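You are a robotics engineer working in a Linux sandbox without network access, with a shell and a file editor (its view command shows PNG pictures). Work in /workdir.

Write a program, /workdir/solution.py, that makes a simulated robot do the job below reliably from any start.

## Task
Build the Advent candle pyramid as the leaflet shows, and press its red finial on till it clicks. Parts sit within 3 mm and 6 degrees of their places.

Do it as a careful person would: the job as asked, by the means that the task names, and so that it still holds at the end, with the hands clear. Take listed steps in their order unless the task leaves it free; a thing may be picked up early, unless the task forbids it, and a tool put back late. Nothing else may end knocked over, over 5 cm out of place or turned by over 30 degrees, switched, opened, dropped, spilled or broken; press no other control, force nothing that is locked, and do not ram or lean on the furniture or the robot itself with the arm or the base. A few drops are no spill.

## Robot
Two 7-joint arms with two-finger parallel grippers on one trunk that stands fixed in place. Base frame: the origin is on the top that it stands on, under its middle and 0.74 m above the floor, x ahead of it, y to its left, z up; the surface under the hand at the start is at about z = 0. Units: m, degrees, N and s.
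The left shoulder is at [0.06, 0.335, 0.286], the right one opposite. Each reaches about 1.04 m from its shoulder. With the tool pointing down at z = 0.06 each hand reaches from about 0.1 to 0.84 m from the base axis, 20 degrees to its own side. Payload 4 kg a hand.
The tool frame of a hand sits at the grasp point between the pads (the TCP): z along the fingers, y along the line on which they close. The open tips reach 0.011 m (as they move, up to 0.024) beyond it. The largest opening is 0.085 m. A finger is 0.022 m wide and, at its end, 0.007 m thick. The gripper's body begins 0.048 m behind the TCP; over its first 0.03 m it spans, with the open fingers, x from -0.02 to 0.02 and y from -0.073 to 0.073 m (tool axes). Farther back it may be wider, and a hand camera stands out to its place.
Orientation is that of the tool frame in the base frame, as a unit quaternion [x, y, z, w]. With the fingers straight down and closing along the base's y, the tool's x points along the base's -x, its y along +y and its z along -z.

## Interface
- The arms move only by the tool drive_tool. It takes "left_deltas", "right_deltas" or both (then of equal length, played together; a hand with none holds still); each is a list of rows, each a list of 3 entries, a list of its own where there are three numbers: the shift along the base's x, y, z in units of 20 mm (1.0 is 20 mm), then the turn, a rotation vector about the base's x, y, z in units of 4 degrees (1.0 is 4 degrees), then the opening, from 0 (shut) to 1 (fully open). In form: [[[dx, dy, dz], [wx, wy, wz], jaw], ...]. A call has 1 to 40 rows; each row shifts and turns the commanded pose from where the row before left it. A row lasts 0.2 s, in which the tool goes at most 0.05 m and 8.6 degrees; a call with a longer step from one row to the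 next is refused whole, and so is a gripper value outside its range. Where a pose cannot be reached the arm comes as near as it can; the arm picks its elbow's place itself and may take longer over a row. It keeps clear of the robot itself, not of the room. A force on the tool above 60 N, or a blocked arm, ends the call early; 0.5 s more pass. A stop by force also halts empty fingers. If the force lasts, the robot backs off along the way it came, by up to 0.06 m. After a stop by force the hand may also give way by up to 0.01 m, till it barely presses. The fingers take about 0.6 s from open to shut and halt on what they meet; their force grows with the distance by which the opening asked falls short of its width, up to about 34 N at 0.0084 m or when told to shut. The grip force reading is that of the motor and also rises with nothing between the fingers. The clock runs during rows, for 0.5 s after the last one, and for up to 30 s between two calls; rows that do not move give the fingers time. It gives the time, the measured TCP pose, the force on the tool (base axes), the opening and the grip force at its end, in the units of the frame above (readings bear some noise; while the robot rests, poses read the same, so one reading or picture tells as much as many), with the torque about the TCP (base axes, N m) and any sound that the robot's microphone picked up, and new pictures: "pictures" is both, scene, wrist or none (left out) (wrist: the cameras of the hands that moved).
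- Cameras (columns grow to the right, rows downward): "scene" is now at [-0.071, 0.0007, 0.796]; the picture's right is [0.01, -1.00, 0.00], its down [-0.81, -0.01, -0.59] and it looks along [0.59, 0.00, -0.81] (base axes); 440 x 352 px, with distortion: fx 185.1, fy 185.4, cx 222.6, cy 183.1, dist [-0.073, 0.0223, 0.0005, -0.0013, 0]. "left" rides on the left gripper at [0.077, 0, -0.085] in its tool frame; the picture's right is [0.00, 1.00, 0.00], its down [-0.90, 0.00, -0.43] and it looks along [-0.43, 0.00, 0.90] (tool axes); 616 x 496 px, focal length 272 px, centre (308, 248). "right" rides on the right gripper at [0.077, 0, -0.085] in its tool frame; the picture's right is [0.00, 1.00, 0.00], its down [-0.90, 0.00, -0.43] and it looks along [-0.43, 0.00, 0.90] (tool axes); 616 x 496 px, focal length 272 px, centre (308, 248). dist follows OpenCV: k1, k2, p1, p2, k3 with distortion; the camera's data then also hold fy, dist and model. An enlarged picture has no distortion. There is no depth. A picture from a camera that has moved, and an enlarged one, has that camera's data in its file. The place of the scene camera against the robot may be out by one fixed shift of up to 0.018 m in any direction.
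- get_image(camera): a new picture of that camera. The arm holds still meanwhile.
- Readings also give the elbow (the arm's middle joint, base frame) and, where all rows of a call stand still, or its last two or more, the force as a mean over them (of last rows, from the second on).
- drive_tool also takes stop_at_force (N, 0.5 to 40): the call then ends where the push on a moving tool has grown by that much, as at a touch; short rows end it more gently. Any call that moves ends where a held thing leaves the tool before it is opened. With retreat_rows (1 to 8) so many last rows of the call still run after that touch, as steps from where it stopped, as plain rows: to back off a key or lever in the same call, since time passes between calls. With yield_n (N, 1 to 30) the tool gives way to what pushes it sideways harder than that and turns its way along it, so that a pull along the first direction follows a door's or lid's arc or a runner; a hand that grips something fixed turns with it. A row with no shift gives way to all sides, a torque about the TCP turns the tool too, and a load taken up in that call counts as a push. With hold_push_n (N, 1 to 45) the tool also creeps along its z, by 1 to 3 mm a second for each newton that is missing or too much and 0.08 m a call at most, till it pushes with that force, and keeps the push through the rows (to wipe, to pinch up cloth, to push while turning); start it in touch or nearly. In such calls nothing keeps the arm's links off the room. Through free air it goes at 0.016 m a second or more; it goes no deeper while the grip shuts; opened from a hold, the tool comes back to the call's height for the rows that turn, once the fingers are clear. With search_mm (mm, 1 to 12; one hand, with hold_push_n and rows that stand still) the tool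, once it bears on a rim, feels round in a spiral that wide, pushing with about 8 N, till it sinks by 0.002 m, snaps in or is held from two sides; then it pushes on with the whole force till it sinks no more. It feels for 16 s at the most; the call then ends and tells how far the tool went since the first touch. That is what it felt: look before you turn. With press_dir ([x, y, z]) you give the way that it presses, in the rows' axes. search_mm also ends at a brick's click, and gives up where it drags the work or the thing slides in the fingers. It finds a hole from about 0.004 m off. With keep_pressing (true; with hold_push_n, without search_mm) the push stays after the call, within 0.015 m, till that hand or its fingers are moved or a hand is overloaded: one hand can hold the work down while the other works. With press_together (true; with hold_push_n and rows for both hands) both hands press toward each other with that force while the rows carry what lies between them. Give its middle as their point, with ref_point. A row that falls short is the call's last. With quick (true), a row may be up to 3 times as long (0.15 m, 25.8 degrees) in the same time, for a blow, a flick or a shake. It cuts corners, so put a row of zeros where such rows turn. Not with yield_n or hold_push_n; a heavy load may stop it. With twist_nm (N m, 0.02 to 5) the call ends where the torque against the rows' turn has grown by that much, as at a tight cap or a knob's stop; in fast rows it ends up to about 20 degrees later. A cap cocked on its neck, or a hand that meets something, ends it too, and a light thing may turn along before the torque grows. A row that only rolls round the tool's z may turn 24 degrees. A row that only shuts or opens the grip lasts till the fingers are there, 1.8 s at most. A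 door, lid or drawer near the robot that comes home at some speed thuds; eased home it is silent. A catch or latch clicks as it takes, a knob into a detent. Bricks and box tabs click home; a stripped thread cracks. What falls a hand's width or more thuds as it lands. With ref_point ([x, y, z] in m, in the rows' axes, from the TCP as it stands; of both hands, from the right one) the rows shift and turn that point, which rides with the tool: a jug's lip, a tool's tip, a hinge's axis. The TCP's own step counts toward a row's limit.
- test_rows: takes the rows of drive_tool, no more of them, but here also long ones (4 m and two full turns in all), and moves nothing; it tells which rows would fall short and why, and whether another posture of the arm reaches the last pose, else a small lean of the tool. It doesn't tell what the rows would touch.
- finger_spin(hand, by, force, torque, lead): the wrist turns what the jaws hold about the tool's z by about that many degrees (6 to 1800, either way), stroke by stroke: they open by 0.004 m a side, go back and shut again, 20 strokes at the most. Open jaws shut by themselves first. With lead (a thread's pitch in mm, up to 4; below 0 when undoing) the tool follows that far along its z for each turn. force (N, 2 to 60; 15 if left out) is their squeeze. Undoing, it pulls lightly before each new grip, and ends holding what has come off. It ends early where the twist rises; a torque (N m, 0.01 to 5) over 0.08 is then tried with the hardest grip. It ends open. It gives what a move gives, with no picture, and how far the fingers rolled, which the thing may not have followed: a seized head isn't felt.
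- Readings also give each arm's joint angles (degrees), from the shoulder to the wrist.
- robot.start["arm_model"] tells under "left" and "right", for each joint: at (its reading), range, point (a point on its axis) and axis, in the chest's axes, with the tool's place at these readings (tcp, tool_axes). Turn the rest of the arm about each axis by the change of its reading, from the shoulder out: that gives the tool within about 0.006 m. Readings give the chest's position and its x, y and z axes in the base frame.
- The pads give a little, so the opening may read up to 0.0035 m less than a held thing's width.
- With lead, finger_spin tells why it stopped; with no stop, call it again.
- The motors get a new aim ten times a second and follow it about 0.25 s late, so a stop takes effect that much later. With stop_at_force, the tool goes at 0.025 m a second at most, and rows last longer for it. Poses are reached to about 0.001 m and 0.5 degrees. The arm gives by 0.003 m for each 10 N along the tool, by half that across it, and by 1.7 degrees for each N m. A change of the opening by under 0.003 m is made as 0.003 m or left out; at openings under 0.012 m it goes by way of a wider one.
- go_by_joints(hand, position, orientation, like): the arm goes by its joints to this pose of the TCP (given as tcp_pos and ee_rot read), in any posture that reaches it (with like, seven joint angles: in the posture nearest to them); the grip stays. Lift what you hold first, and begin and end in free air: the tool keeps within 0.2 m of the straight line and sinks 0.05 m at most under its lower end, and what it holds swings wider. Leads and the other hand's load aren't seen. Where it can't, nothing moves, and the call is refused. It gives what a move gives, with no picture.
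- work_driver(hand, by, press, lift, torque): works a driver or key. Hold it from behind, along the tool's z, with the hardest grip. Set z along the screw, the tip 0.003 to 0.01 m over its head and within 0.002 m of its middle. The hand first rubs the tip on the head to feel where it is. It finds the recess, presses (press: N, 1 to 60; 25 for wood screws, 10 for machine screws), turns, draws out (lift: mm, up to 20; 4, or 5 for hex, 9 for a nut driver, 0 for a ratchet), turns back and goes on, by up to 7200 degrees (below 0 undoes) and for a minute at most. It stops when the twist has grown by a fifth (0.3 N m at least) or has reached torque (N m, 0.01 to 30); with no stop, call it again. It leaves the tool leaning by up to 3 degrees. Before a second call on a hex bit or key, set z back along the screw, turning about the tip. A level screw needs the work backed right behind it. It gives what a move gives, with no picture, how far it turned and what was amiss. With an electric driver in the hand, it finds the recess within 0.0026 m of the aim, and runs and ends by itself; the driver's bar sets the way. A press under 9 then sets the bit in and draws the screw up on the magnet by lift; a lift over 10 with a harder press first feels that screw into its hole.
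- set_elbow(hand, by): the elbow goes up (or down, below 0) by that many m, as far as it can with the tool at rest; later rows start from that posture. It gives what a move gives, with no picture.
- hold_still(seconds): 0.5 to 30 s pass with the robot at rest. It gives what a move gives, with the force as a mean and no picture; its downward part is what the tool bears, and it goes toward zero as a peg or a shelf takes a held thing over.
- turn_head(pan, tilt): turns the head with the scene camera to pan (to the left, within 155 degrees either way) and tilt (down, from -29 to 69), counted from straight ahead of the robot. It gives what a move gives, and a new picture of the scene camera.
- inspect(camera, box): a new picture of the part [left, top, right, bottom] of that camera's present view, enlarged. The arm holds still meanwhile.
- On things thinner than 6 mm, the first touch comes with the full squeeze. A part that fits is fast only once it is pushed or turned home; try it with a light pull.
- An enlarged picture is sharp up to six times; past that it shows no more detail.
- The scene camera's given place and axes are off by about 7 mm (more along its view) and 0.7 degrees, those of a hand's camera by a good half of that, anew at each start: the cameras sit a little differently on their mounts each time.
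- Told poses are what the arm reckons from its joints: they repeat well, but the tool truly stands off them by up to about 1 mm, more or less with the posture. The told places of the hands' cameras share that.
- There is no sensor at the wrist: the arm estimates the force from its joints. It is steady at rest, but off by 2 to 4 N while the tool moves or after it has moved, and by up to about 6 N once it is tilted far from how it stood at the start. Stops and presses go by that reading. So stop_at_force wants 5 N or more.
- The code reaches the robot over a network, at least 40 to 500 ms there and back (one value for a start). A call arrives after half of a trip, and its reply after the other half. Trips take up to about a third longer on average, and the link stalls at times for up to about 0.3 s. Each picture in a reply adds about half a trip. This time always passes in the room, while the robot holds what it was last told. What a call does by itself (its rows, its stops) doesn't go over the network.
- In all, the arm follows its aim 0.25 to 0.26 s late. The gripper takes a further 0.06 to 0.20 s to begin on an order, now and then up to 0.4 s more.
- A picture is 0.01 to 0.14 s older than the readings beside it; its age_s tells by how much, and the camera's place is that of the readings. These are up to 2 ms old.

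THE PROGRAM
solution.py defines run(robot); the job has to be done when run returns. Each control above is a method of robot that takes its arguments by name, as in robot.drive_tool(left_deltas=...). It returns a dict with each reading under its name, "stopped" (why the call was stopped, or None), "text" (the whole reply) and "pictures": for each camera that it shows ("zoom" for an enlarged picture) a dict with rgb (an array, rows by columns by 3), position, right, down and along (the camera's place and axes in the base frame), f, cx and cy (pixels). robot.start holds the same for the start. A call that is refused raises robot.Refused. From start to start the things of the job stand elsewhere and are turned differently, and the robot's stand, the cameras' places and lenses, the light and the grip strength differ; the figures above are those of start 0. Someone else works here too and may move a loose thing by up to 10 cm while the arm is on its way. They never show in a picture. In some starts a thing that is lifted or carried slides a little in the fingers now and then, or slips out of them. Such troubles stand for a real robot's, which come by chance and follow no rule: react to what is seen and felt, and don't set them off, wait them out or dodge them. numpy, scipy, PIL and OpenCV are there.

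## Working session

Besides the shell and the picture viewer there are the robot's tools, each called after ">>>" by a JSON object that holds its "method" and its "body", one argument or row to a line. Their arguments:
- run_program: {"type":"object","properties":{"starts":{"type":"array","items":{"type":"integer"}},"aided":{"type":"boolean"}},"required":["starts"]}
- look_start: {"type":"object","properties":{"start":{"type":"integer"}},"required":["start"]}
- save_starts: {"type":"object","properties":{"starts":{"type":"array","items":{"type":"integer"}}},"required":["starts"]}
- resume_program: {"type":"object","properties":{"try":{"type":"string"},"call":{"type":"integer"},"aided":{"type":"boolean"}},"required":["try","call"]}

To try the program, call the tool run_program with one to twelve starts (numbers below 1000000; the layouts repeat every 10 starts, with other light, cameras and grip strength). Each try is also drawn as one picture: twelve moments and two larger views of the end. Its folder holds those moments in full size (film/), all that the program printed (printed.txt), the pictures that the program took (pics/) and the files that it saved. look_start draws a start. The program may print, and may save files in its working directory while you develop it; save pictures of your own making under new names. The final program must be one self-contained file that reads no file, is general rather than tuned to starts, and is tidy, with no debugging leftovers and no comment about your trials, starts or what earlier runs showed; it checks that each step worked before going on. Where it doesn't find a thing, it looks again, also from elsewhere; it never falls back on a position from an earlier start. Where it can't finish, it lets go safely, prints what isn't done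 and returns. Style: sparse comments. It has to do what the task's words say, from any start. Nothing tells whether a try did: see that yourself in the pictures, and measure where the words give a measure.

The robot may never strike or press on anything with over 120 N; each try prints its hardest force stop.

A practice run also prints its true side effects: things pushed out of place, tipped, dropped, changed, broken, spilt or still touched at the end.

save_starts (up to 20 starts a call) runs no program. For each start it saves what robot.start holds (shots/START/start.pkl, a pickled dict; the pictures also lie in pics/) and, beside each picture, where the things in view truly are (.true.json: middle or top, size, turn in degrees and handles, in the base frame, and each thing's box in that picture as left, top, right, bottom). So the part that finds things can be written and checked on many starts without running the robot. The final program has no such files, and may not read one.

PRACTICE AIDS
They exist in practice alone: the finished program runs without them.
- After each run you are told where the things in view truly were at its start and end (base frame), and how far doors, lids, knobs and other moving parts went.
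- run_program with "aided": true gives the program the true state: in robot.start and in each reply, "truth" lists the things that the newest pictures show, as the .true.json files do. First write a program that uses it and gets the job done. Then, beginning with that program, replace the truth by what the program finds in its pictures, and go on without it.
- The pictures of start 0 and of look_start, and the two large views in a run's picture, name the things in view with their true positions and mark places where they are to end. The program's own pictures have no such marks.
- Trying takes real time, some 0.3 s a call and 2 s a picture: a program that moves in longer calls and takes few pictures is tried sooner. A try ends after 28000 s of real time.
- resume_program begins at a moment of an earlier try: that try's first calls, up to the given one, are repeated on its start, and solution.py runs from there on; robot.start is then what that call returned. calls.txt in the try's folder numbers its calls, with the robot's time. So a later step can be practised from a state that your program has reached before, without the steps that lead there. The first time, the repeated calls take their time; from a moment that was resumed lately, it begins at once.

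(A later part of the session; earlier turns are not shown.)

>>> {"method": "run_program", "body": {
  "starts": [600,601,602,603,604,605,606,607,608,609,610,611]
}}

```text
start 600: the program ran to its end; ended at 1173 s after 655 calls; force stops 0; side effects: none; picture: runs/031_start600/film.png
truly, at the start (base frame, m): pyramid base middle [0.544, -0.033, 0.01], turned 76.0 degrees; pyramid turntable middle [0.45, -0.333, 0.026], turned 89.0 degrees; carol singer middle [0.594, -0.389, 0.037], turned 89.0 degrees; carol singer middle [0.595, -0.337, 0.037], turned 89.0 degrees; carol singer middle [0.597, -0.285, 0.037], turned 89.0 degrees; turned pillar middle [0.359, -0.383, 0.076], turned 89.0 degrees; brass candle holder middle [0.539, -0.387, 0.02], turned 89.0 degrees; turned pillar middle [0.36, -0.331, 0.076], turned 89.0 degrees; brass candle holder middle [0.54, -0.335, 0.02], turned 89.0 degrees; turned pillar middle [0.362, -0.279, 0.076], turned 89.0 degrees; brass candle holder middle [0.542, -0.283, 0.02], turned 89.0 degrees; turned pillar middle [0.363, -0.227, 0.076], turned 89.0 degrees; brass candle holder middle [0.543, -0.231, 0.02], turned 89.0 degrees; pyramid shaft middle [0.453, -0.229, 0.085], turned 89.0 degrees; red pyramid candle middle [0.35, 0.21, 0.038], turned 90.0 degrees; red pyramid candle middle [0.405, 0.21, 0.038], turned 90.0 degrees
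truly, at the end (base frame, m): pyramid base middle [0.544, -0.033, 0.01], turned 76.0 degrees; pyramid turntable middle [0.544, -0.033, 0.03], turned 75.0 degrees; carol singer middle [0.522, -0.055, 0.052], turned -44.0 degrees; carol singer middle [0.536, -0.001, 0.052], turned -164.0 degrees; carol singer middle [0.575, -0.041, 0.052], turned 76.0 degrees; turned pillar middle [0.527, -0.099, 0.08], turned 90.0 degrees; brass candle holder middle [0.475, -0.074, 0.024], turned 90.0 degrees; turned pillar middle [0.478, -0.016, 0.08], turned 45.0 degrees; brass candle holder middle [0.585, -0.102, 0.024], turned 90.0 degrees; turned pillar middle [0.61, -0.049, 0.08], turned 45.0 degrees; brass candle holder middle [0.503, 0.036, 0.024], turned 89.0 degrees; turned pillar middle [0.56, 0.033, 0.08], turned 45.0 degrees; brass candle holder middle [0.612, 0.009, 0.024], turned 135.0 degrees; red pyramid candle middle [0.585, -0.102, 0.058], turned 91.0 degrees; red pyramid candle middle [0.475, -0.074, 0.058], turned 91.0 degrees; red pyramid candle middle [0.503, 0.036, 0.058], turned 91.0 degrees
Done: the pyramid stands and its finial has clicked.

start 601: the program ran to its end; ended at 2531 s after 952 calls; force stops 0; side effects: none; picture: runs/031_start601/film.png
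truly, at the start (base frame, m): pyramid base middle [0.556, -0.053, 0.01], turned 96.0 degrees; pyramid turntable middle [0.445, -0.336, 0.026], turned 90.0 degrees; carol singer middle [0.59, -0.388, 0.037], turned 90.0 degrees; carol singer middle [0.59, -0.336, 0.037], turned 90.0 degrees; carol singer middle [0.59, -0.284, 0.037], turned 90.0 degrees; turned pillar middle [0.355, -0.388, 0.076], turned 90.0 degrees; brass candle holder middle [0.535, -0.388, 0.02], turned 90.0 degrees; turned pillar middle [0.355, -0.336, 0.076], turned 90.0 degrees; brass candle holder middle [0.535, -0.336, 0.02], turned 90.0 degrees; turned pillar middle [0.355, -0.284, 0.076], turned 90.0 degrees; brass candle holder middle [0.535, -0.284, 0.02], turned 90.0 degrees; turned pillar middle [0.355, -0.232, 0.076], turned 90.0 degrees; brass candle holder middle [0.535, -0.232, 0.02], turned 90.0 degrees; pyramid shaft middle [0.445, -0.232, 0.085], turned 90.0 degrees; red pyramid candle middle [0.353, 0.199, 0.038], turned 93.0 degrees; red pyramid candle middle [0.408, 0.202, 0.038], turned 93.0 degrees
truly, at the end (base frame, m): pyramid base middle [0.556, -0.053, 0.01], turned 96.0 degrees; pyramid turntable middle [0.557, -0.053, 0.03], turned 97.0 degrees; carol singer middle [0.564, -0.073, 0.04], turned -74.0 degrees; carol singer middle [0.59, -0.336, 0.037], turned -151.0 degrees; carol singer middle [0.589, -0.048, 0.052], turned 99.0 degrees; turned pillar middle [0.355, -0.388, 0.076], turned 91.0 degrees; brass candle holder middle [0.506, -0.115, 0.024], turned 97.0 degrees; turned pillar middle [0.355, -0.336, 0.076], turned -180.0 degrees; brass candle holder middle [0.619, -0.103, 0.024], turned 96.0 degrees; turned pillar middle [0.355, -0.284, 0.076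], turned 0.0 degrees; brass candle holder middle [0.494, -0.003, 0.024], turned 97.0 degrees; turned pillar middle [0.354, -0.232, 0.076], turned 90.0 degrees; pyramid shaft middle [0.565, -0.16, 0.007], turned 87.0 degrees; red pyramid candle middle [0.354, 0.199, 0.038], turned 100.0 degrees; red pyramid candle middle [0.506, -0.115, 0.058], turned 99.0 degrees; red pyramid candle middle [0.495, -0.003, 0.058], turned 99.0 degrees
Not done, as the fallen singer is nowhere to be seen. Still to be set: singer, singer, candle, pillar, pillar, pillar, pillar, shaft, cross, fan, finial

start 602: the program ran to its end; ended at 2077 s after 817 calls; force stops 0; side effects: none; picture: runs/031_start602/film.png
truly, at the start (base frame, m): pyramid base middle [0.55, -0.014, 0.01], turned 83.0 degrees; pyramid turntable middle [0.464, -0.332, 0.026], turned 91.0 degrees; carol singer middle [0.61, -0.382, 0.037], turned 91.0 degrees; carol singer middle [0.609, -0.33, 0.037], turned 91.0 degrees; carol singer middle [0.608, -0.278, 0.037], turned 91.0 degrees; turned pillar middle [0.375, -0.385, 0.076], turned 91.0 degrees; brass candle holder middle [0.555, -0.383, 0.02], turned 91.0 degrees; turned pillar middle [0.374, -0.333, 0.076], turned 91.0 degrees; brass candle holder middle [0.554, -0.331, 0.02], turned 91.0 degrees; turned pillar middle [0.373, -0.281, 0.076], turned 91.0 degrees; brass candle holder middle [0.553, -0.279, 0.02], turned 91.0 degrees; turned pillar middle [0.372, -0.229, 0.076], turned 91.0 degrees; brass candle holder middle [0.552, -0.227, 0.02], turned 91.0 degrees; pyramid shaft middle [0.462, -0.228, 0.085], turned 91.0 degrees; red pyramid candle middle [0.35, 0.21, 0.038], turned 90.0 degrees; red pyramid candle middle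 [0.405, 0.21, 0.038], turned 90.0 degrees
truly, at the end (base frame, m): pyramid base middle [0.55, -0.014, 0.01], turned 83.0 degrees; pyramid turntable middle [0.55, -0.015, 0.03], turned 84.0 degrees; carol singer middle [0.562, -0.069, 0.036], turned 76.0 degrees; carol singer middle [0.575, 0.001, 0.04], turned 75.0 degrees; carol singer middle [0.611, -0.042, 0.035], turned 37.0 degrees; turned pillar middle [0.541, -0.083, 0.08], turned 85.0 degrees; brass candle holder middle [0.487, -0.064, 0.024], turned 84.0 degrees; turned pillar middle [0.476, -0.011, 0.081], turned 128.0 degrees; turned pillar middle [0.617, -0.023, 0.08], turned 129.0 degrees; brass candle holder middle [0.5, 0.049, 0.024], turned 39.0 degrees; turned pillar middle [0.558, 0.053, 0.08], turned 38.0 degrees; brass candle holder middle [0.613, 0.034, 0.024], turned 129.0 degrees; pyramid shaft middle [0.55, -0.014, 0.12], turned 87.0 degrees; red pyramid candle middle [0.6, -0.077, 0.058], turned 83.0 degrees; red pyramid candle middle [0.489, -0.064, 0.058], turned 75.0 degrees; red pyramid candle middle [0.5, 0.049, 0.058], turned 82.0 degrees
Not done, as the fallen singer is nowhere to be seen. Still to be set: singer, singer, singer, pillar, shaft, cross, fan, finial

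start 603: the program ran to its end; ended at 2198 s after 780 calls; force stops 0; side effects: none; picture: runs/031_start603/film.png
truly, at the start (base frame, m): pyramid base middle [0.519, -0.049, 0.01], turned 93.0 degrees; pyramid turntable middle [0.461, -0.346, 0.026], turned 86.0 degrees; carol singer middle [0.603, -0.407, 0.037], turned 86.0 degrees; carol singer middle [0.606, -0.355, 0.037], turned 86.0 degrees; carol singer middle [0.609, -0.303, 0.037], turned 86.0 degrees; turned pillar middle [0.368, -0.392, 0.076], turned 86.0 degrees; brass candle holder middle [0.548, -0.403, 0.02], turned 86.0 degrees; turned pillar middle [0.372, -0.34, 0.076], turned 86.0 degrees; brass candle holder middle [0.551, -0.351, 0.02], turned 86.0 degrees; turned pillar middle [0.375, -0.288, 0.076], turned 86.0 degrees; brass candle holder middle [0.554, -0.299, 0.02], turned 86.0 degrees; turned pillar middle [0.378, -0.236, 0.076], turned 86.0 degrees; brass candle holder middle [0.558, -0.248, 0.02], turned 86.0 degrees; pyramid shaft middle [0.468, -0.242, 0.085], turned 86.0 degrees; red pyramid candle middle [0.35, 0.2, 0.038], turned 91.0 degrees; red pyramid candle middle [0.405, 0.201, 0.038], turned 91.0 degrees
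truly, at the end (base frame, m): pyramid base middle [0.519, -0.049, 0.01], turned 93.0 degrees; pyramid turntable middle [0.518, -0.049, 0.03], turned 94.0 degrees; carol singer middle [0.505, -0.077, 0.052], turned -26.0 degrees; carol singer middle [0.501, -0.023, 0.052], turned -150.0 degrees; carol singer middle [0.551, -0.047, 0.052], turned 99.0 degrees; turned pillar middle [0.56, -0.105, 0.03], turned 168.0 degrees; brass candle holder middle [0.465, -0.109, 0.024], turned 90.0 degrees; turned pillar middle [0.451, -0.053, 0.08], turned 46.0 degrees; turned pillar middle [0.593, -0.039, 0.081], turned 47.0 degrees; brass candle holder middle [0.459, 0.004, 0.024], turned 83.0 degrees; turned pillar middle [0.515, 0.019, 0.08], turned 46.0 degrees; brass candle holder middle [0.572, 0.01, 0.024], turned 137.0 degrees; pyramid shaft middle [0.468, -0.242, 0.085], turned 86.0 degrees; red pyramid candle middle [0.579, -0.103, 0.058], turned 95.0 degrees; red pyramid candle middle [0.466, -0.109, 0.058], turned 95.0 degrees; red pyramid candle middle [0.459, 0.004, 0.058], turned 95.0 degrees
Not done, as the fallen pillar is nowhere to be seen. Still to be set: pillar, pillar, shaft, cross, fan, finial

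start 604: the program ran to its end; ended at 1525 s after 744 calls; force stops 0; side effects: none; picture: runs/031_start604/film.png
truly, at the start (base frame, m): pyramid base middle [0.506, -0.035, 0.01], turned 75.0 degrees; pyramid turntable middle [0.457, -0.336, 0.026], turned 92.0 degrees; carol singer middle [0.604, -0.383, 0.037], turned 92.0 degrees; carol singer middle [0.602, -0.331, 0.037], turned 92.0 degrees; carol singer middle [0.6, -0.279, 0.037], turned 92.0 degrees; turned pillar middle [0.369, -0.391, 0.076], turned 92.0 degrees; brass candle holder middle [0.549, -0.385, 0.02], turned 92.0 degrees; turned pillar middle [0.367, -0.339, 0.076], turned 92.0 degrees; brass candle holder middle [0.547, -0.333, 0.02], turned 92.0 degrees; turned pillar middle [0.365, -0.287, 0.076], turned 92.0 degrees; brass candle holder middle [0.545, -0.281, 0.02], turned 92.0 degrees; turned pillar middle [0.364, -0.235, 0.076], turned 92.0 degrees; brass candle holder middle [0.544, -0.229, 0.02], turned 92.0 degrees; pyramid shaft middle [0.454, -0.232, 0.085], turned 92.0 degrees; red pyramid candle middle [0.351, 0.197, 0.038], turned 93.0 degrees; red pyramid candle middle [0.406, 0.2, 0.038], turned 93.0 degrees
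truly, at the end (base frame, m): pyramid base middle [0.506, -0.035, 0.01], turned 75.0 degrees; pyramid turntable middle [0.506, -0.035, 0.03], turned 77.0 degrees; carol singer middle [0.485, -0.058, 0.052], turned -41.0 degrees; carol singer middle [0.497, -0.005, 0.052], turned -164.0 degrees; carol singer middle [0.537, -0.042, 0.052], turned 77.0 degrees; turned pillar middle [0.489, -0.101, 0.08], turned 92.0 degrees; brass candle holder middle [0.437, -0.076, 0.024], turned 93.0 degrees; turned pillar middle [0.439, -0.02, 0.08], turned 46.0 degrees; brass candle holder middle [0.546, -0.104, 0.024], turned 92.0 degrees; turned pillar middle [0.565, -0.056, 0.08], turned 137.0 degrees; brass candle holder middle [0.466, 0.034, 0.024], turned 92.0 degrees; turned pillar middle [0.518, 0.033, 0.08], turned 138.0 degrees; brass candle holder middle [0.575, 0.005, 0.024], turned 137.0 degrees; pyramid shaft middle [0.503, -0.032, 0.12], turned 91.0 degrees; red pyramid candle middle [0.437, -0.076, 0.058], turned 93.0 degrees; red pyramid candle middle [0.466, 0.033, 0.058], turned 93.0 degrees
Not done, as the fallen cross is nowhere to be seen. Still to be set: pillar, shaft, cross, fan, finial

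start 605: the program ran to its end; ended at 1241 s after 776 calls; force stops 0; side effects: none; picture: runs/031_start605/film.png
truly, at the start (base frame, m): pyramid base middle [0.525, -0.052, 0.01], turned 71.0 degrees; pyramid turntable middle [0.443, -0.336, 0.026], turned 89.0 degrees; carol singer middle [0.588, -0.39, 0.037], turned 89.0 degrees; carol singer middle [0.588, -0.338, 0.037], turned 89.0 degrees; carol singer middle [0.589, -0.286, 0.037], turned 89.0 degrees; turned pillar middle [0.353, -0.387, 0.076], turned 89.0 degrees; brass candle holder middle [0.533, -0.389, 0.02], turned 89.0 degrees; turned pillar middle [0.353, -0.335, 0.076], turned 89.0 degrees; brass candle holder middle [0.533, -0.337, 0.02], turned 89.0 degrees; turned pillar middle [0.354, -0.283, 0.076], turned 89.0 degrees; brass candle holder middle [0.534, -0.285, 0.02], turned 89.0 degrees; turned pillar middle [0.355, -0.231, 0.076], turned 89.0 degrees; brass candle holder middle [0.535, -0.233, 0.02], turned 89.0 degrees; pyramid shaft middle [0.445, -0.232, 0.085], turned 89.0 degrees; red pyramid candle middle [0.355, 0.198, 0.038], turned 95.0 degrees; red pyramid candle middle [0.41, 0.202, 0.038], turned 95.0 degrees
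truly, at the end (base frame, m): pyramid base middle [0.525, -0.052, 0.01], turned 71.0 degrees; pyramid turntable middle [0.525, -0.052, 0.03], turned 72.0 degrees; carol singer middle [0.501, -0.073, 0.052], turned -47.0 degrees; carol singer middle [0.518, -0.02, 0.052], turned -166.0 degrees; carol singer middle [0.555, -0.061, 0.052], turned 71.0 degrees; turned pillar middle [0.503, -0.117, 0.08], turned 86.0 degrees; brass candle holder middle [0.453, -0.087, 0.024], turned 86.0 degrees; turned pillar middle [0.461, -0.03, 0.08], turned 41.0 degrees; brass candle holder middle [0.56, -0.124, 0.024], turned 86.0 degrees; turned pillar middle [0.59, -0.074, 0.08], turned 42.0 degrees; brass candle holder middle [0.49, 0.02, 0.024], turned 85.0 degrees; turned pillar middle [0.547, 0.012, 0.08], turned 132.0 degrees; brass candle holder middle [0.596, -0.017, 0.024], turned 131.0 degrees; red pyramid candle middle [0.56, -0.124, 0.058], turned 91.0 degrees; red pyramid candle middle [0.454, -0.087, 0.058], turned 91.0 degrees; red pyramid candle middle [0.49, 0.02, 0.058], turned 91.0 degrees
Done: the pyramid stands and its finial has clicked.

start 606: the program ran to its end; ended at 1351 s after 437 calls; force stops 0; side effects: none; picture: runs/031_start606/film.png
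truly, at the start (base frame, m): pyramid base middle [0.534, -0.034, 0.01], turned 79.0 degrees; pyramid turntable middle [0.474, -0.33, 0.026], turned 89.0 degrees; carol singer middle [0.619, -0.383, 0.037], turned 89.0 degrees; carol singer middle [0.619, -0.331, 0.037], turned 89.0 degrees; carol singer middle [0.62, -0.279, 0.037], turned 89.0 degrees; turned pillar middle [0.384, -0.381, 0.076], turned 89.0 degrees; brass candle holder middle [0.564, -0.382, 0.02], turned 89.0 degrees; turned pillar middle [0.384, -0.329, 0.076], turned 89.0 degrees; brass candle holder middle [0.564, -0.33, 0.02], turned 89.0 degrees; turned pillar middle [0.385, -0.277, 0.076], turned 89.0 degrees; brass candle holder middle [0.565, -0.278, 0.02], turned 89.0 degrees; turned pillar middle [0.385, -0.225, 0.076], turned 89.0 degrees; brass candle holder middle [0.565, -0.226, 0.02], turned 89.0 degrees; pyramid shaft middle [0.475, -0.226, 0.085], turned 89.0 degrees; red pyramid candle middle [0.35, 0.21, 0.038], turned 90.0 degrees; red pyramid candle middle [0.405, 0.21, 0.038], turned 90.0 degrees
truly, at the end (base frame, m): pyramid base middle [0.534, -0.034, 0.01], turned 79.0 degrees; pyramid turntable middle [0.535, -0.034, 0.03], turned 79.0 degrees; carol singer middle [0.618, -0.383, 0.037], turned 89.0 degrees; carol singer middle [0.495, -0.112, 0.029], turned 120.0 degrees; carol singer middle [0.566, -0.04, 0.052], turned 79.0 degrees; turned pillar middle [0.383, -0.381, 0.076], turned 89.0 degrees; brass candle holder middle [0.468, -0.079, 0.024], turned 94.0 degrees; turned pillar middle [0.384, -0.329, 0.076], turned 89.0 degrees; turned pillar middle [0.385, -0.277, 0.076], turned 89.0 degrees; brass candle holder middle [0.489, 0.032, 0.024], turned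 94.0 degrees; turned pillar middle [0.385, -0.225, 0.076], turned 89.0 degrees; brass candle holder middle [0.6, 0.011, 0.024], turned 139.0 degrees; pyramid shaft middle [0.475, -0.226, 0.085], turned 89.0 degrees; red pyramid candle middle [0.35, 0.21, 0.038], turned 90.0 degrees; red pyramid candle middle [0.405, 0.21, 0.038], turned 90.0 degrees; red pyramid candle middle [0.535, 0.415, 0.038], turned 90.0 degrees
Not done, as the fallen singer is nowhere to be seen. Still to be set: singer, singer, candle, candle, candle, candle, pillar, pillar, pillar, pillar, shaft, cross, fan, finial

start 607: the program ran to its end; ended at 1008 s after 690 calls; force stops 0; side effects: none; picture: runs/031_start607/film.png
truly, at the start (base frame, m): pyramid base middle [0.496, -0.018, 0.01], turned 99.0 degrees; pyramid turntable middle [0.454, -0.345, 0.026], turned 88.0 degrees; carol singer middle [0.597, -0.401, 0.037], turned 88.0 degrees; carol singer middle [0.599, -0.349, 0.037], turned 88.0 degrees; carol singer middle [0.601, -0.297, 0.037], turned 88.0 degrees; turned pillar middle [0.362, -0.394, 0.076], turned 88.0 degrees; brass candle holder middle [0.542, -0.4, 0.02], turned 88.0 degrees; turned pillar middle [0.364, -0.342, 0.076], turned 88.0 degrees; brass candle holder middle [0.544, -0.348, 0.02], turned 88.0 degrees; turned pillar middle [0.366, -0.29, 0.076], turned 88.0 degrees; brass candle holder middle [0.546, -0.296, 0.02], turned 88.0 degrees; turned pillar middle [0.367, -0.238, 0.076], turned 88.0 degrees; brass candle holder middle [0.547, -0.244, 0.02], turned 88.0 degrees; pyramid shaft middle [0.457, -0.241, 0.085], turned 88.0 degrees; red pyramid candle middle [0.35, 0.21, 0.038], turned 90.0 degrees; red pyramid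 candle middle [0.405, 0.21, 0.038], turned 90.0 degrees
truly, at the end (base frame, m): pyramid base middle [0.496, -0.018, 0.01], turned 99.0 degrees; pyramid turntable middle [0.496, -0.018, 0.03], turned 100.0 degrees; carol singer middle [0.486, -0.048, 0.052], turned -20.0 degrees; carol singer middle [0.475, 0.006, 0.052], turned -137.0 degrees; carol singer middle [0.528, -0.012, 0.052], turned 100.0 degrees; turned pillar middle [0.507, -0.086, 0.08], turned 82.0 degrees; brass candle holder middle [0.45, -0.083, 0.024], turned 72.0 degrees; turned pillar middle [0.429, -0.029, 0.08], turned 37.0 degrees; brass candle holder middle [0.561, -0.065, 0.024], turned 129.0 degrees; turned pillar middle [0.564, -0.008, 0.08], turned 121.0 degrees; brass candle holder middle [0.431, 0.029, 0.024], turned 73.0 degrees; turned pillar middle [0.485, 0.049, 0.08], turned 37.0 degrees; brass candle holder middle [0.543, 0.047, 0.024], turned 128.0 degrees; pyramid shaft middle [0.496, -0.018, 0.12], turned 84.0 degrees; red pyramid candle middle [0.561, -0.065, 0.058], turned 84.0 degrees; red pyramid candle middle [0.45, -0.084, 0.058], turned 94.0 degrees
Done: the pyramid stands and its finial has clicked.

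start 608: the program ran to its end; ended at 1322 s after 812 calls; force stops 0; side effects: none; picture: runs/031_start608/film.png
truly, at the start (base frame, m): pyramid base middle [0.496, -0.029, 0.01], turned 65.0 degrees; pyramid turntable middle [0.453, -0.343, 0.026], turned 83.0 degrees; carol singer middle [0.591, -0.412, 0.037], turned 83.0 degrees; carol singer middle [0.597, -0.36, 0.037], turned 83.0 degrees; carol singer middle [0.603, -0.308, 0.037], turned 83.0 degrees; turned pillar middle [0.358, -0.384, 0.076], turned 83.0 degrees; brass candle holder middle [0.537, -0.405, 0.02], turned 83.0 degrees; turned pillar middle [0.364, -0.333, 0.076], turned 83.0 degrees; brass candle holder middle [0.543, -0.354, 0.02], turned 83.0 degrees; turned pillar middle [0.37, -0.281, 0.076], turned 83.0 degrees; brass candle holder middle [0.549, -0.302, 0.02], turned 83.0 degrees; turned pillar middle [0.376, -0.229, 0.076], turned 83.0 degrees; brass candle holder middle [0.555, -0.25, 0.02], turned 83.0 degrees; pyramid shaft middle [0.465, -0.24, 0.085], turned 83.0 degrees; red pyramid candle middle [0.35, 0.21, 0.038], turned 90.0 degrees; red pyramid candle middle [0.405, 0.21, 0.038], turned 90.0 degrees
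truly, at the end (base frame, m): pyramid base middle [0.496, -0.029, 0.01], turned 65.0 degrees; pyramid turntable middle [0.496, -0.029, 0.03], turned 66.0 degrees; carol singer middle [0.47, -0.048, 0.052], turned -50.0 degrees; carol singer middle [0.493, 0.003, 0.052], turned -173.0 degrees; carol singer middle [0.525, -0.042, 0.052], turned 69.0 degrees; turned pillar middle [0.467, -0.09, 0.08], turned 90.0 degrees; brass candle holder middle [0.421, -0.056, 0.024], turned 88.0 degrees; turned pillar middle [0.487, 0.035, 0.028], turned 127.0 degrees; brass candle holder middle [0.523, -0.104, 0.024], turned 88.0 degrees; turned pillar middle [0.557, -0.058, 0.08], turned 49.0 degrees; brass candle holder middle [0.469, 0.047, 0.024], turned 133.0 degrees; turned pillar middle [0.525, 0.032, 0.08], turned 44.0 degrees; brass candle holder middle [0.572, -0.002, 0.024], turned 148.0 degrees; pyramid shaft middle [0.496, -0.029, 0.12], turned 89.0 degrees; red pyramid candle middle [0.523, -0.104, 0.058], turned 95.0 degrees; red pyramid candle middle [0.42, -0.056, 0.058], turned 95.0 degrees
Done: the pyramid stands and its finial has clicked.

start 609: the program ran to its end; ended at 1847 s after 1022 calls; force stops 0; side effects: none; picture: runs/031_start609/film.png
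truly, at the start (base frame, m): pyramid base middle [0.507, -0.025, 0.01], turned 81.0 degrees; pyramid turntable middle [0.445, -0.336, 0.026], turned 90.0 degrees; carol singer middle [0.59, -0.388, 0.037], turned 90.0 degrees; carol singer middle [0.59, -0.336, 0.037], turned 90.0 degrees; carol singer middle [0.59, -0.284, 0.037], turned 90.0 degrees; turned pillar middle [0.355, -0.388, 0.076], turned 90.0 degrees; brass candle holder middle [0.535, -0.388, 0.02], turned 90.0 degrees; turned pillar middle [0.355, -0.336, 0.076], turned 90.0 degrees; brass candle holder middle [0.535, -0.336, 0.02], turned 90.0 degrees; turned pillar middle [0.355, -0.284, 0.076], turned 90.0 degrees; brass candle holder middle [0.535, -0.284, 0.02], turned 90.0 degrees; turned pillar middle [0.355, -0.232, 0.076], turned 90.0 degrees; brass candle holder middle [0.535, -0.232, 0.02], turned 90.0 degrees; pyramid shaft middle [0.445, -0.232, 0.085], turned 90.0 degrees; red pyramid candle middle [0.35, 0.213, 0.038], turned 93.0 degrees; red pyramid candle middle [0.405, 0.215, 0.038], turned 93.0 degrees
truly, at the end (base frame, m): pyramid base middle [0.507, -0.025, 0.01], turned 81.0 degrees; pyramid turntable middle [0.507, -0.025, 0.03], turned 81.0 degrees; carol singer middle [0.488, -0.05, 0.052], turned -34.0 degrees; carol singer middle [0.496, 0.004, 0.052], turned -157.0 degrees; turned pillar middle [0.497, -0.092, 0.08], turned 96.0 degrees; brass candle holder middle [0.443, -0.072, 0.024], turned 96.0 degrees; turned pillar middle [0.44, -0.014, 0.08], turned 51.0 degrees; brass candle holder middle [0.554, -0.091, 0.024], turned 96.0 degrees; turned pillar middle [0.574, -0.036, 0.08], turned -39.0 degrees; brass candle holder middle [0.461, 0.04, 0.024],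 turned 96.0 degrees; turned pillar middle [0.518, 0.042, 0.08], turned 66.0 degrees; pyramid shaft middle [0.507, -0.025, 0.12], turned -74.0 degrees; red pyramid candle middle [0.443, -0.072, 0.058], turned 98.0 degrees; red pyramid candle middle [0.461, 0.039, 0.058], turned 104.0 degrees; pyramid cross piece middle [0.507, -0.026, 0.145], turned 171.0 degrees; fan wheel middle [0.507, -0.025, 0.177], turned 81.0 degrees
Done: the pyramid stands and its finial has clicked.

start 610: the program ran to its end; ended at 2283 s after 1553 calls; force stops 0; side effects: none; picture: runs/031_start610/film.png
truly, at the start (base frame, m): pyramid base middle [0.544, -0.033, 0.01], turned 76.0 degrees; pyramid turntable middle [0.45, -0.333, 0.026], turned 89.0 degrees; carol singer middle [0.594, -0.389, 0.037], turned 89.0 degrees; carol singer middle [0.595, -0.337, 0.037], turned 89.0 degrees; carol singer middle [0.597, -0.285, 0.037], turned 89.0 degrees; turned pillar middle [0.359, -0.383, 0.076], turned 89.0 degrees; brass candle holder middle [0.539, -0.388, 0.02], turned 89.0 degrees; turned pillar middle [0.36, -0.331, 0.076], turned 89.0 degrees; brass candle holder middle [0.54, -0.336, 0.02], turned 89.0 degrees; turned pillar middle [0.362, -0.279, 0.076], turned 89.0 degrees; brass candle holder middle [0.542, -0.284, 0.02], turned 89.0 degrees; turned pillar middle [0.363, -0.227, 0.076], turned 89.0 degrees; brass candle holder middle [0.543, -0.232, 0.02], turned 89.0 degrees; pyramid shaft middle [0.453, -0.229, 0.085], turned 89.0 degrees; red pyramid candle middle [0.35, 0.21, 0.038], turned 90.0 degrees; red pyramid candle middle [0.405, 0.21, 0.038], turned 90.0 degrees
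truly, at the end (base frame, m): pyramid base middle [0.537, -0.031, 0.01], turned 72.0 degrees; pyramid turntable middle [0.537, -0.03, 0.03], turned 74.0 degrees; carol singer middle [0.514, -0.052, 0.052], turned -45.0 degrees; carol singer middle [0.529, 0.0, 0.052], turned -165.0 degrees; carol singer middle [0.568, -0.039, 0.052], turned 75.0 degrees; turned pillar middle [0.516, -0.096, 0.08], turned 88.0 degrees; brass candle holder middle [0.466, -0.067, 0.024], turned 88.0 degrees; turned pillar middle [0.472, -0.009, 0.08], turned 43.0 degrees; brass candle holder middle [0.574, -0.101, 0.024], turned 43.0 degrees; turned pillar middle [0.602, -0.051, 0.08], turned 44.0 degrees; brass candle holder middle [0.5, 0.04, 0.024], turned 86.0 degrees; turned pillar middle [0.558, 0.035, 0.08], turned 43.0 degrees; pyramid shaft middle [0.537, -0.03, 0.12], turned 88.0 degrees; red pyramid candle middle [0.574, -0.101, 0.058], turned 88.0 degrees; red pyramid candle middle [0.467, -0.067, 0.058], turned 88.0 degrees; red pyramid candle middle [0.5, 0.04, 0.058], turned 88.0 degrees
Done: the pyramid stands and its finial has clicked.

start 611: the program ran to its end; ended at 1356 s after 677 calls; force stops 0; side effects: none; picture: runs/031_start611/film.png
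truly, at the start (base frame, m): pyramid base middle [0.556, -0.053, 0.01], turned 96.0 degrees; pyramid turntable middle [0.445, -0.336, 0.026], turned 90.0 degrees; carol singer middle [0.59, -0.388, 0.037], turned 90.0 degrees; carol singer middle [0.59, -0.336, 0.037], turned 90.0 degrees; carol singer middle [0.59, -0.284, 0.037], turned 90.0 degrees; turned pillar middle [0.355, -0.388, 0.076], turned 90.0 degrees; brass candle holder middle [0.535, -0.388, 0.02], turned 90.0 degrees; turned pillar middle [0.355, -0.336, 0.076], turned 90.0 degrees; brass candle holder middle [0.535, -0.336, 0.02], turned 90.0 degrees; turned pillar middle [0.355, -0.284, 0.076], turned 90.0 degrees; brass candle holder middle [0.535, -0.284, 0.02], turned 90.0 degrees; turned pillar middle [0.355, -0.232, 0.076], turned 90.0 degrees; brass candle holder middle [0.535, -0.232, 0.02], turned 90.0 degrees; pyramid shaft middle [0.445, -0.232, 0.085], turned 90.0 degrees; red pyramid candle middle [0.353, 0.199, 0.038], turned 93.0 degrees; red pyramid candle middle [0.408, 0.202, 0.038], turned 93.0 degrees
truly, at the end (base frame, m): pyramid base middle [0.556, -0.053, 0.01], turned 96.0 degrees; pyramid turntable middle [0.556, -0.053, 0.03], turned 96.0 degrees; carol singer middle [0.544, -0.082, 0.052], turned -25.0 degrees; carol singer middle [0.537, -0.027, 0.052], turned -144.0 degrees; turned pillar middle [0.563, -0.12, 0.08], turned 96.0 degrees; brass candle holder middle [0.506, -0.115, 0.024], turned 81.0 degrees; turned pillar middle [0.489, -0.06, 0.08], turned 141.0 degrees; brass candle holder middle [0.494, -0.002, 0.024], turned 97.0 degrees; turned pillar middle [0.549, 0.015, 0.08], turned 141.0 degrees; red pyramid candle middle [0.619, -0.103, 0.058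], turned 99.0 degrees; red pyramid candle middle [0.506, -0.114, 0.058], turned 99.0 degrees; red pyramid candle middle [0.494, -0.002, 0.058], turned 99.0 degrees; red pyramid candle middle [0.607, 0.01, 0.058], turned 103.0 degrees; pyramid cross piece middle [0.557, -0.053, 0.145], turned 96.0 degrees; fan wheel middle [0.557, -0.053, 0.177], turned 96.0 degrees; red finial middle [0.557, -0.052, 0.205], turned 116.0 degrees
Done: the pyramid stands and its finial has clicked.
```

```bash
cd /workdir && for s in 606 603 604; do python3 dev/story.py 031 $s 260; done
```

```text
== 031_start606
DROP singer [544 -73 143] S ex[491 -101 29] t92 low20 0.31 ex[491 -101 29] t92 low20 0.32 ex[491 -101 29] t92 low20 0.31 @sin230 ex[491 -101 29] t92 low19 0.30 S ex[491 -101 29] t92 low20 0.33 ex[491 -101 29] t92 low19 0.35 ex[566 -39 55] t0.1 low25 0.45 S ex[
Not done, as the fallen singer is nowhere to be seen. Still to be set: singer, singer, candle, candle, candle, candle, pillar, pillar, pillar, pillar, shaft, cross, fan, finial
== 031_start603
DROP pillar [511 -136 289]
A pillar has been knocked out of its seat.
S ex[557 -110 30] t93 low19 0.40 X0.07 S ex[558 -110 31] t94 low19 0.34 X0.06 X0.06 X0.04 X0.03 S ex[561 -99 31] t86 low19 0.52 X0.03 ex[560 -99 31] t86 low19 0.40 ex[560 -99 31] t86 low19 0.50 ex[560 -99 31] t86 low19 0.42 S ex[557 -110 31] t94 low19 0.36 X0.
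Not done, as the fallen pillar is nowhere to be seen. Still to be set: pillar, pillar, shaft, cross, fan, finial
== 031_start604
DROP pillar [423 -86 270] S ex[300 16 7.28] t90 low-0.6 0.42 @pil441 ex[300 17 7.07] t90 low-1.2 0.54 grips120 closed(0,14) !the pillar slipped out of the fingers
S ex[313 -4.75 8.18] t89 low-0.1 0.58 @pil491 ex[313 -4.77 8.08] t89 low0.0 0.57 grips168 closed(0,15) offer0.36 closed(46,15) i OK
!the cross slipped out of the fingers
A shaft has been knocked out of its seat.
A pillar has been knocked out of its seat.
S S ex[507 -184 54] t109 low-9.2 0.15 X0.10 X0.07 X0.13 S X0.01 X0.03 S X0.06 X0.05 S S S X0.05 X0.07 S
Not done, as the fallen cross is nowhere to be seen. Still to be set: pillar, shaft, cross, fan, finial
```

```bash
cd /workdir && cat dev/shapes.py
```

```text
# ---------------------------------------------------------------- the kit

def spokes(corners, count):
    return [(turn(z=360 * k / count) @ a, turn(z=360 * k / count) @ b)
            for k in range(count) for a, b in zip(corners, corners[1:])]


def axis(*heights):
    return [(0, 0, z) for z in heights]


def rectangle(x, y):
    return Shape(lines=spokes([(-x, y, 0), (x, y, 0), (x, -y, 0)], 2), gap=3)


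def hole(r):
    return Shape(rings=[(0, 0, 0, r)], gap=0.5)


# Ranges of hue and of saturation.
RED, BROWN, BRASS = ((10, 55), (0.65, 3)), ((20, 70), (0.25, 0.9)), ((50, 105), (0.52, 3))
PALE, DARK = ((58, 110), (0.2, 0.95)), ((-180, 180), (0, 0.38))


@dataclass(eq=False)
class Kind:
    """A kind of part. Its origin is where it bears on its seat."""
    name: str
    count: int
    shape: Shape
    paint: tuple
    spots: list            # points at which it shows that paint
    tip: float             # where the fingertips go
    width: float           # the opening when it is held there
    gates: tuple           # heights above its seat at which it begins to engage
    stock: float = 16.0    # its height while it waits on its tray
    period: float = 0.0    # its symmetry, if it is not round
    aside: tuple = (0, 0)  # where the hand must have the seat to see it past the part
    lies: tuple = ()       # the tilts at which it can come to rest on a flat top
    holds: tuple = ()      # heights at which it can be taken from the side, leaving its top free

    @cached_property
    def radius(self):
        return np.hypot(*self.shape.cloud[:, :2].T).max()

    @cached_property
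    def height(self):
        return self.shape.cloud[:, 2].max()

    @property
    def wide(self):
        return self.radius > 40

    def girth(self, z):
        """The width that a finger meets from the side at this height."""
        X = self.shape.cloud[np.abs(self.shape.cloud[:, 2] - z) <= 11]
        return 2 * np.hypot(*X[:, :2].T).max()


HOLDER = Kind("holder", 4, Shape(
    [(0, -11), (2.9, -11), (3.9, -9), (3.9, 0), (6, 0), (14.6, 2), (14.6, 3.4), (9, 2.5), (9, 17), (9.9, 18.6),
     (8.3, 18.6), (7.6, 17), (7.6, 4), (0, 4)], gap=0.7),
    BRASS, circle(12, 6, 3) + circle(9, 4, 18), tip=5, width=20.5, gates=(11,),
    lies=(48, 106.5, 180), holds=(-13,))
TURNTABLE = Kind("turntable", 1, Shape(
    [(0, -11), (3.1, -11), (3.1, 0), (12, 0), (12, 2), (46.8, 2), (46.8, 11), (9, 11), (9, 31), (3.3, 31),
     (3.3, 18), (0, 18)], rings=[(*p, 3.5) for p in circle(32, 3, 11)]),
    PALE, circle(41, 8, 11), tip=14, width=18, gates=(11,), period=120, aside=(65, 0), lies=(16.5, 155),
    holds=(-13,))
SINGER = Kind("singer", 3, Shape(
    [(0, -6.5), (2, -6.5), (3, -4.5), (3, 0), (10.4, 0), (10.4, 2), (9.4, 22.5), (7.5, 25.7), (9, 25.7), (9, 27.5),
     (4, 29.5), (6.8, 32), (6.8, 39.8), (8.6, 39.8), (8.6, 41), (5.4, 41), (5.8, 47), (5, 48), (0, 48)], gap=0.7),
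    DARK, axis(2, 6, 10, 45), tip=23.5, width=18, gates=(6.5,), period=360, lies=(92.7,), holds=(8,))
CANDLE = Kind("candle", 4, Shape(
    [(0, 0), (5.8, 0), (7, 3), (7, 62), (3, 68), (0.5, 68), (0.5, 75), (0, 75)], gap=0.8),
    RED, axis(16, 26, 36, 46, 56), tip=35, width=14, gates=(15,), stock=4, lies=(90,), holds=(18, 8))
HALF_PILLAR = [(0, -11), (3, -11), (4, -9), (4, 0), (7.9, 0), (7.9, 12), (5.2, 16.3), (7.2, 21.8), (5.6, 26.5)]
PILLAR = Kind("pillar", 4, Shape(HALF_PILLAR + [(7.5, 60)] + [(r, 120 - z) for r, z in HALF_PILLAR[::-1]]),
    PALE, axis(6, 30, 55, 80, 100, 115), tip=94, width=15.6, gates=(11,), lies=(90,), holds=(60, 10))
SHAFT = Kind("shaft", 1, Shape(
    [(0, -12), (2, -12), (3, -10), (3, 0), (6.4, 0), (6.4, 4), (4.5, 10), (4.5, 50), (6.8, 55), (6.8, 77.5),
     (4, 84), (3.5, 84), (3.5, 111.7), (2, 111.7), (2, 145.5), (0.8, 148.5), (0, 148.5)]),
    PALE, axis(3, 20, 40, 60, 72), tip=86, width=7.1, gates=(12,), lies=(90,), holds=(66, 35))
CROSS = Kind("cross", 1, Shape(
    rings=[(0, 0, 10, 4.6)] + [(*p, 4.8) for p in circle(68, 4, 10)],
    lines=spokes([(19, -8.1, 10), (73.4, -10.7, 10), (78.6, -4.8, 10), (78.6, 4.8, 10), (73.4, 10.7, 10),
                  (19, 8.1, 10)], 4), gap=1.5),
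    BROWN, circle(30, 4, 10) + circle(52, 4, 10), tip=1, width=44, gates=(59.5, 22.7, 11), stock=26, period=90,
    aside=(70, 0))
FAN = Kind("fan", 1, Shape(
    [(0, 0), (12.7, 0), (12.7, 9.7), (8.8, 12.7), (8.8, 26), (7.3, 27.5), (0, 27.5)],
    lines=spokes([(14, -2.9, 8.4), (77.5, -13.2, 3.5), (83, 0, 9.8), (77.5, 13.2, 16.1), (14, 2.9, 11.2)], 10),
    gap=1.5),
    PALE, circle(60, 10, 10), tip=15, width=17.9, gates=(37,), period=36, aside=(70, 85))
FINIAL = Kind("finial", 1, Shape(
    [(0, 0), (6, 0), (8.3, 3.5), (8.3, 12.7), (2.9, 18.7), (0.8, 28.7), (0, 28.7)], gap=0.6),
    RED, axis(4, 7, 11, 15), tip=2, width=16.8, gates=(9.3,), lies=(90,), holds=(-4,))
KINDS = [FAN, CROSS, TURNTABLE, PILLAR, SHAFT, CANDLE, SINGER, HOLDER, FINIAL]

BASE_TOP, TRAY_TOP, TRAY_SIZES = 20.0, 16.0, ((154, 134.5), (149.5, 109.5))
BASE_HOLES = [(0, 0, 0, 3.5)] + [(*p, 4.3) for p in circle(68, 4, 0) + circle(80, 4, 0, 45)]
BASE, BASE_RIM = Shape(rings=BASE_HOLES, gap=0.8), Shape(rings=[(0, 0, 0, 99.5)], gap=2)

# What is seen of the seats that are not plain holes, each with its origin at the seat.
CUP = Shape(HOLDER.shape.profile[4:] - [0, 4], gap=0.6)
HUB = Shape([(0, -20), (9, -20), (9, 0), (3.3, 0), (3.3, -13), (0, -13)], gap=0.6)
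POSTS = Group([(PILLAR.shape, frame(p)) for p in circle(68, 4, -120)] + [(SHAFT.shape, frame((0, 0, -89)))])
SPINDLE = Shape([(0, -12), (3.5, -12), (3.5, 0), (2, 0), (2, 33.8), (0.8, 36.8), (0, 36.8)], gap=0.5)
CAP = Shape([(0, -14), (8.8, -14), (8.8, -1.5), (7.3, 0), (2, 0), (2, 6.3), (0.8, 9.3), (0, 9.3)], gap=0.5)


@dataclass(eq=False)
class Part:
    kind: Kind
    T: np.ndarray
    home: np.ndarray = None
    state: str = "stocked"  # or lost, fallen, seated

    def at(self, z):
        return apply(self.T, (0, 0, z))

    @property
    def middle(self):
        return self.at(self.kind.height / 2)

    @property
    def core(self):
        return between(self.at(0.2 * self.kind.height), self.at(0.8 * self.kind.height), 4)

    @property
    def cloud(self):
        return apply(self.T, self.kind.shape.cloud)


@dataclass(eq=False)
class Seat:
    """A place in the pyramid, given relative to the part in another seat or else to the base."""
    kind: Kind
    on: "Seat"
    offset: np.ndarray
    mark: Shape
    part: Part = None
    done: bool = False


def leaflet():
    """The seats, in the order of the leaflet's steps."""
    def at(r, a, z=0.0):
        return upright(*polar(r, a), z, a)

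    holders = [Seat(HOLDER, None, at(80, a), hole(4.3)) for a in (45, 135, -45, -135)]
    turntable = Seat(TURNTABLE, None, at(0, 0), hole(3.5))
    singers = [Seat(SINGER, turntable, at(32, a, 11), hole(3.5)) for a in (0, 120, 240)]
    candles = [Seat(CANDLE, holder, at(0, 0, 4), CUP) for holder in holders[::-1]]
    pillars = [Seat(PILLAR, None, at(68, a), hole(4.3)) for a in (90, 0, 180, -90)]
    shaft = Seat(SHAFT, turntable, at(0, 0, 31), HUB)
    cross = Seat(CROSS, None, at(0, 0, 120), POSTS)
    fan = Seat(FAN, None, at(0, 90, 142.7), SPINDLE)
    finial = Seat(FINIAL, fan, at(0, 0, 27.5), CAP)
    return [*holders, turntable, *singers, *candles, *pillars, shaft, cross, fan, finial]


def painted(views, kind, T, shifts):
    """For each shift, whether a part there would have its colour."""
    X = apply(T, kind.spots) + shifts[:, None]
    pixels = [v.project(X) for v in views]
    light, a, b = np.median(np.concatenate([v.sample(v.lab, uv) for v, uv in zip(views, pixels)], 1), 1).T
    (h0, h1), (s0, s1) = kind.paint
    hue, saturation = np.degrees(np.arctan2(b, a)), np.hypot(a, b) / (light + 16)
    shown = np.all([v.shows(uv).mean(1) > 0.5 for v, uv in zip(views, pixels)], 0)
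    return shown & (h0 <= hue) & (hue <= h1) & (s0 <= saturation) & (saturation <= s1)


def standing(kind, z):
    return spun(upright(0, 0, z), np.arange(0, kind.period, 4) if kind in (CROSS, FAN) else [0])


def resting(kind, levels, tilts):
    """Poses at these tilts, turned every way, with their lowest point on these levels."""
    poses = []
    for tilt in tilts:
        step = 360 if tilt % 180 == 0 else 30 if kind.wide else 5 if kind.height > 60 else 12
        spins = np.arange(0, kind.period, 6) if kind in (CROSS, FAN) else [0]
        for T in spun(frame(R=turn(y=tilt)) @ frame((0, 0, -kind.height / 2)), spins):
            low = apply(T, kind.shape.cloud)[:, 2].min() - 10 * (kind is CROSS)
            poses += [upright(0, 0, z - low, yaw) @ T for z in levels for yaw in range(0, 360, step)]
    return poses


def sweep(views, kind, poses, centre, half, step):
    """Scores these poses of a kind of part all over an area. Returns the best, the likeliest first."""
    s = np.arange(-12, 12) * float(step)
    tile = np.stack(np.meshgrid(s, s, [0.0]), -1).reshape(-1, 3)
    found = []
    counts = np.round(np.divide(half, 24 * step))
    for x, y in product(*(c + 24 * step * np.arange(-n, n + 1) for c, n in zip(centre, counts))):
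        for T in poses:
            T = frame((x, y, 0)) @ T
            shifts = tile[painted(views, kind, T, tile)]
            if len(shifts):
                T, score = search(views, kind.shape, [T], shifts, step)
                found.append((score, Part(kind, T, T)))
    return sorted(found, key=lambda f: -f[0])


def distinct(parts, count, shares):
    """The first few parts that differ in where they have these shares of their height."""
    chosen = {}
    for part in parts:
        spots = np.array([part.at(share * part.kind.height) for share in shares])
        if all(np.linalg.norm(spots - others, axis=1).max() > 14 for others in chosen.values()):
            chosen[part] = spots
        if len(chosen) == count:
            break
    return list(chosen)


def refine(views, part, blurs):
    """Moves a part, free in all directions, to where it fits the pictures best. Returns how well it fits."""
    kind, T = part.kind, part.T
    for blur in blurs:
        turns = [a for a in cube(1, np.degrees(blur / max(kind.height / 2, kind.radius))) if kind.wide or not a[2]]
        for _ in range(8):
            poses = [T @ about((0, 0, kind.height / 2), turn(*a)) for a in turns]
            T, score = search(views, kind.shape, poses, cube(2, blur / 1.5), blur)
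            if np.allclose(T, poses[0]):
                break
    part.T, share = fit(views, kind.shape, T, (2, 2, 2, 3, 3, 3))
    return score * share


def righted(part):
    """From above, a candle or the finial looks the same either way up. But neither can stand on its tip."""
    if part.kind in (CANDLE, FINIAL) and tilt_of(part.T) > 150:
        r, z = part.kind.shape.profile.T
        part.T = part.T @ about((0, 0, z[r == r.max()].mean()), turn(x=180))
    return part


def facing(view, T):
    """A singer's pose with its x toward the red mouth, or None if the face is turned away."""
    angles = bearing(apply(inv(T), view.eye)) + np.arange(-70, 71)
    X = np.array([[(*polar(6.8, a), z) for a in angles] for z in np.arange(31, 35, 0.3)])
    _, a, b = view.sample(view.lab, view.project(apply(T, X))).T
    red = np.maximum(a - 0.5 * np.abs(b) - 4, 0).sum(1)
    if red.max() < 12:
        return None
    red *= np.abs(angles - angles[red.argmax()]) < 12
    return T @ upright(0, 0, 0, np.average(angles, weights=red))
```

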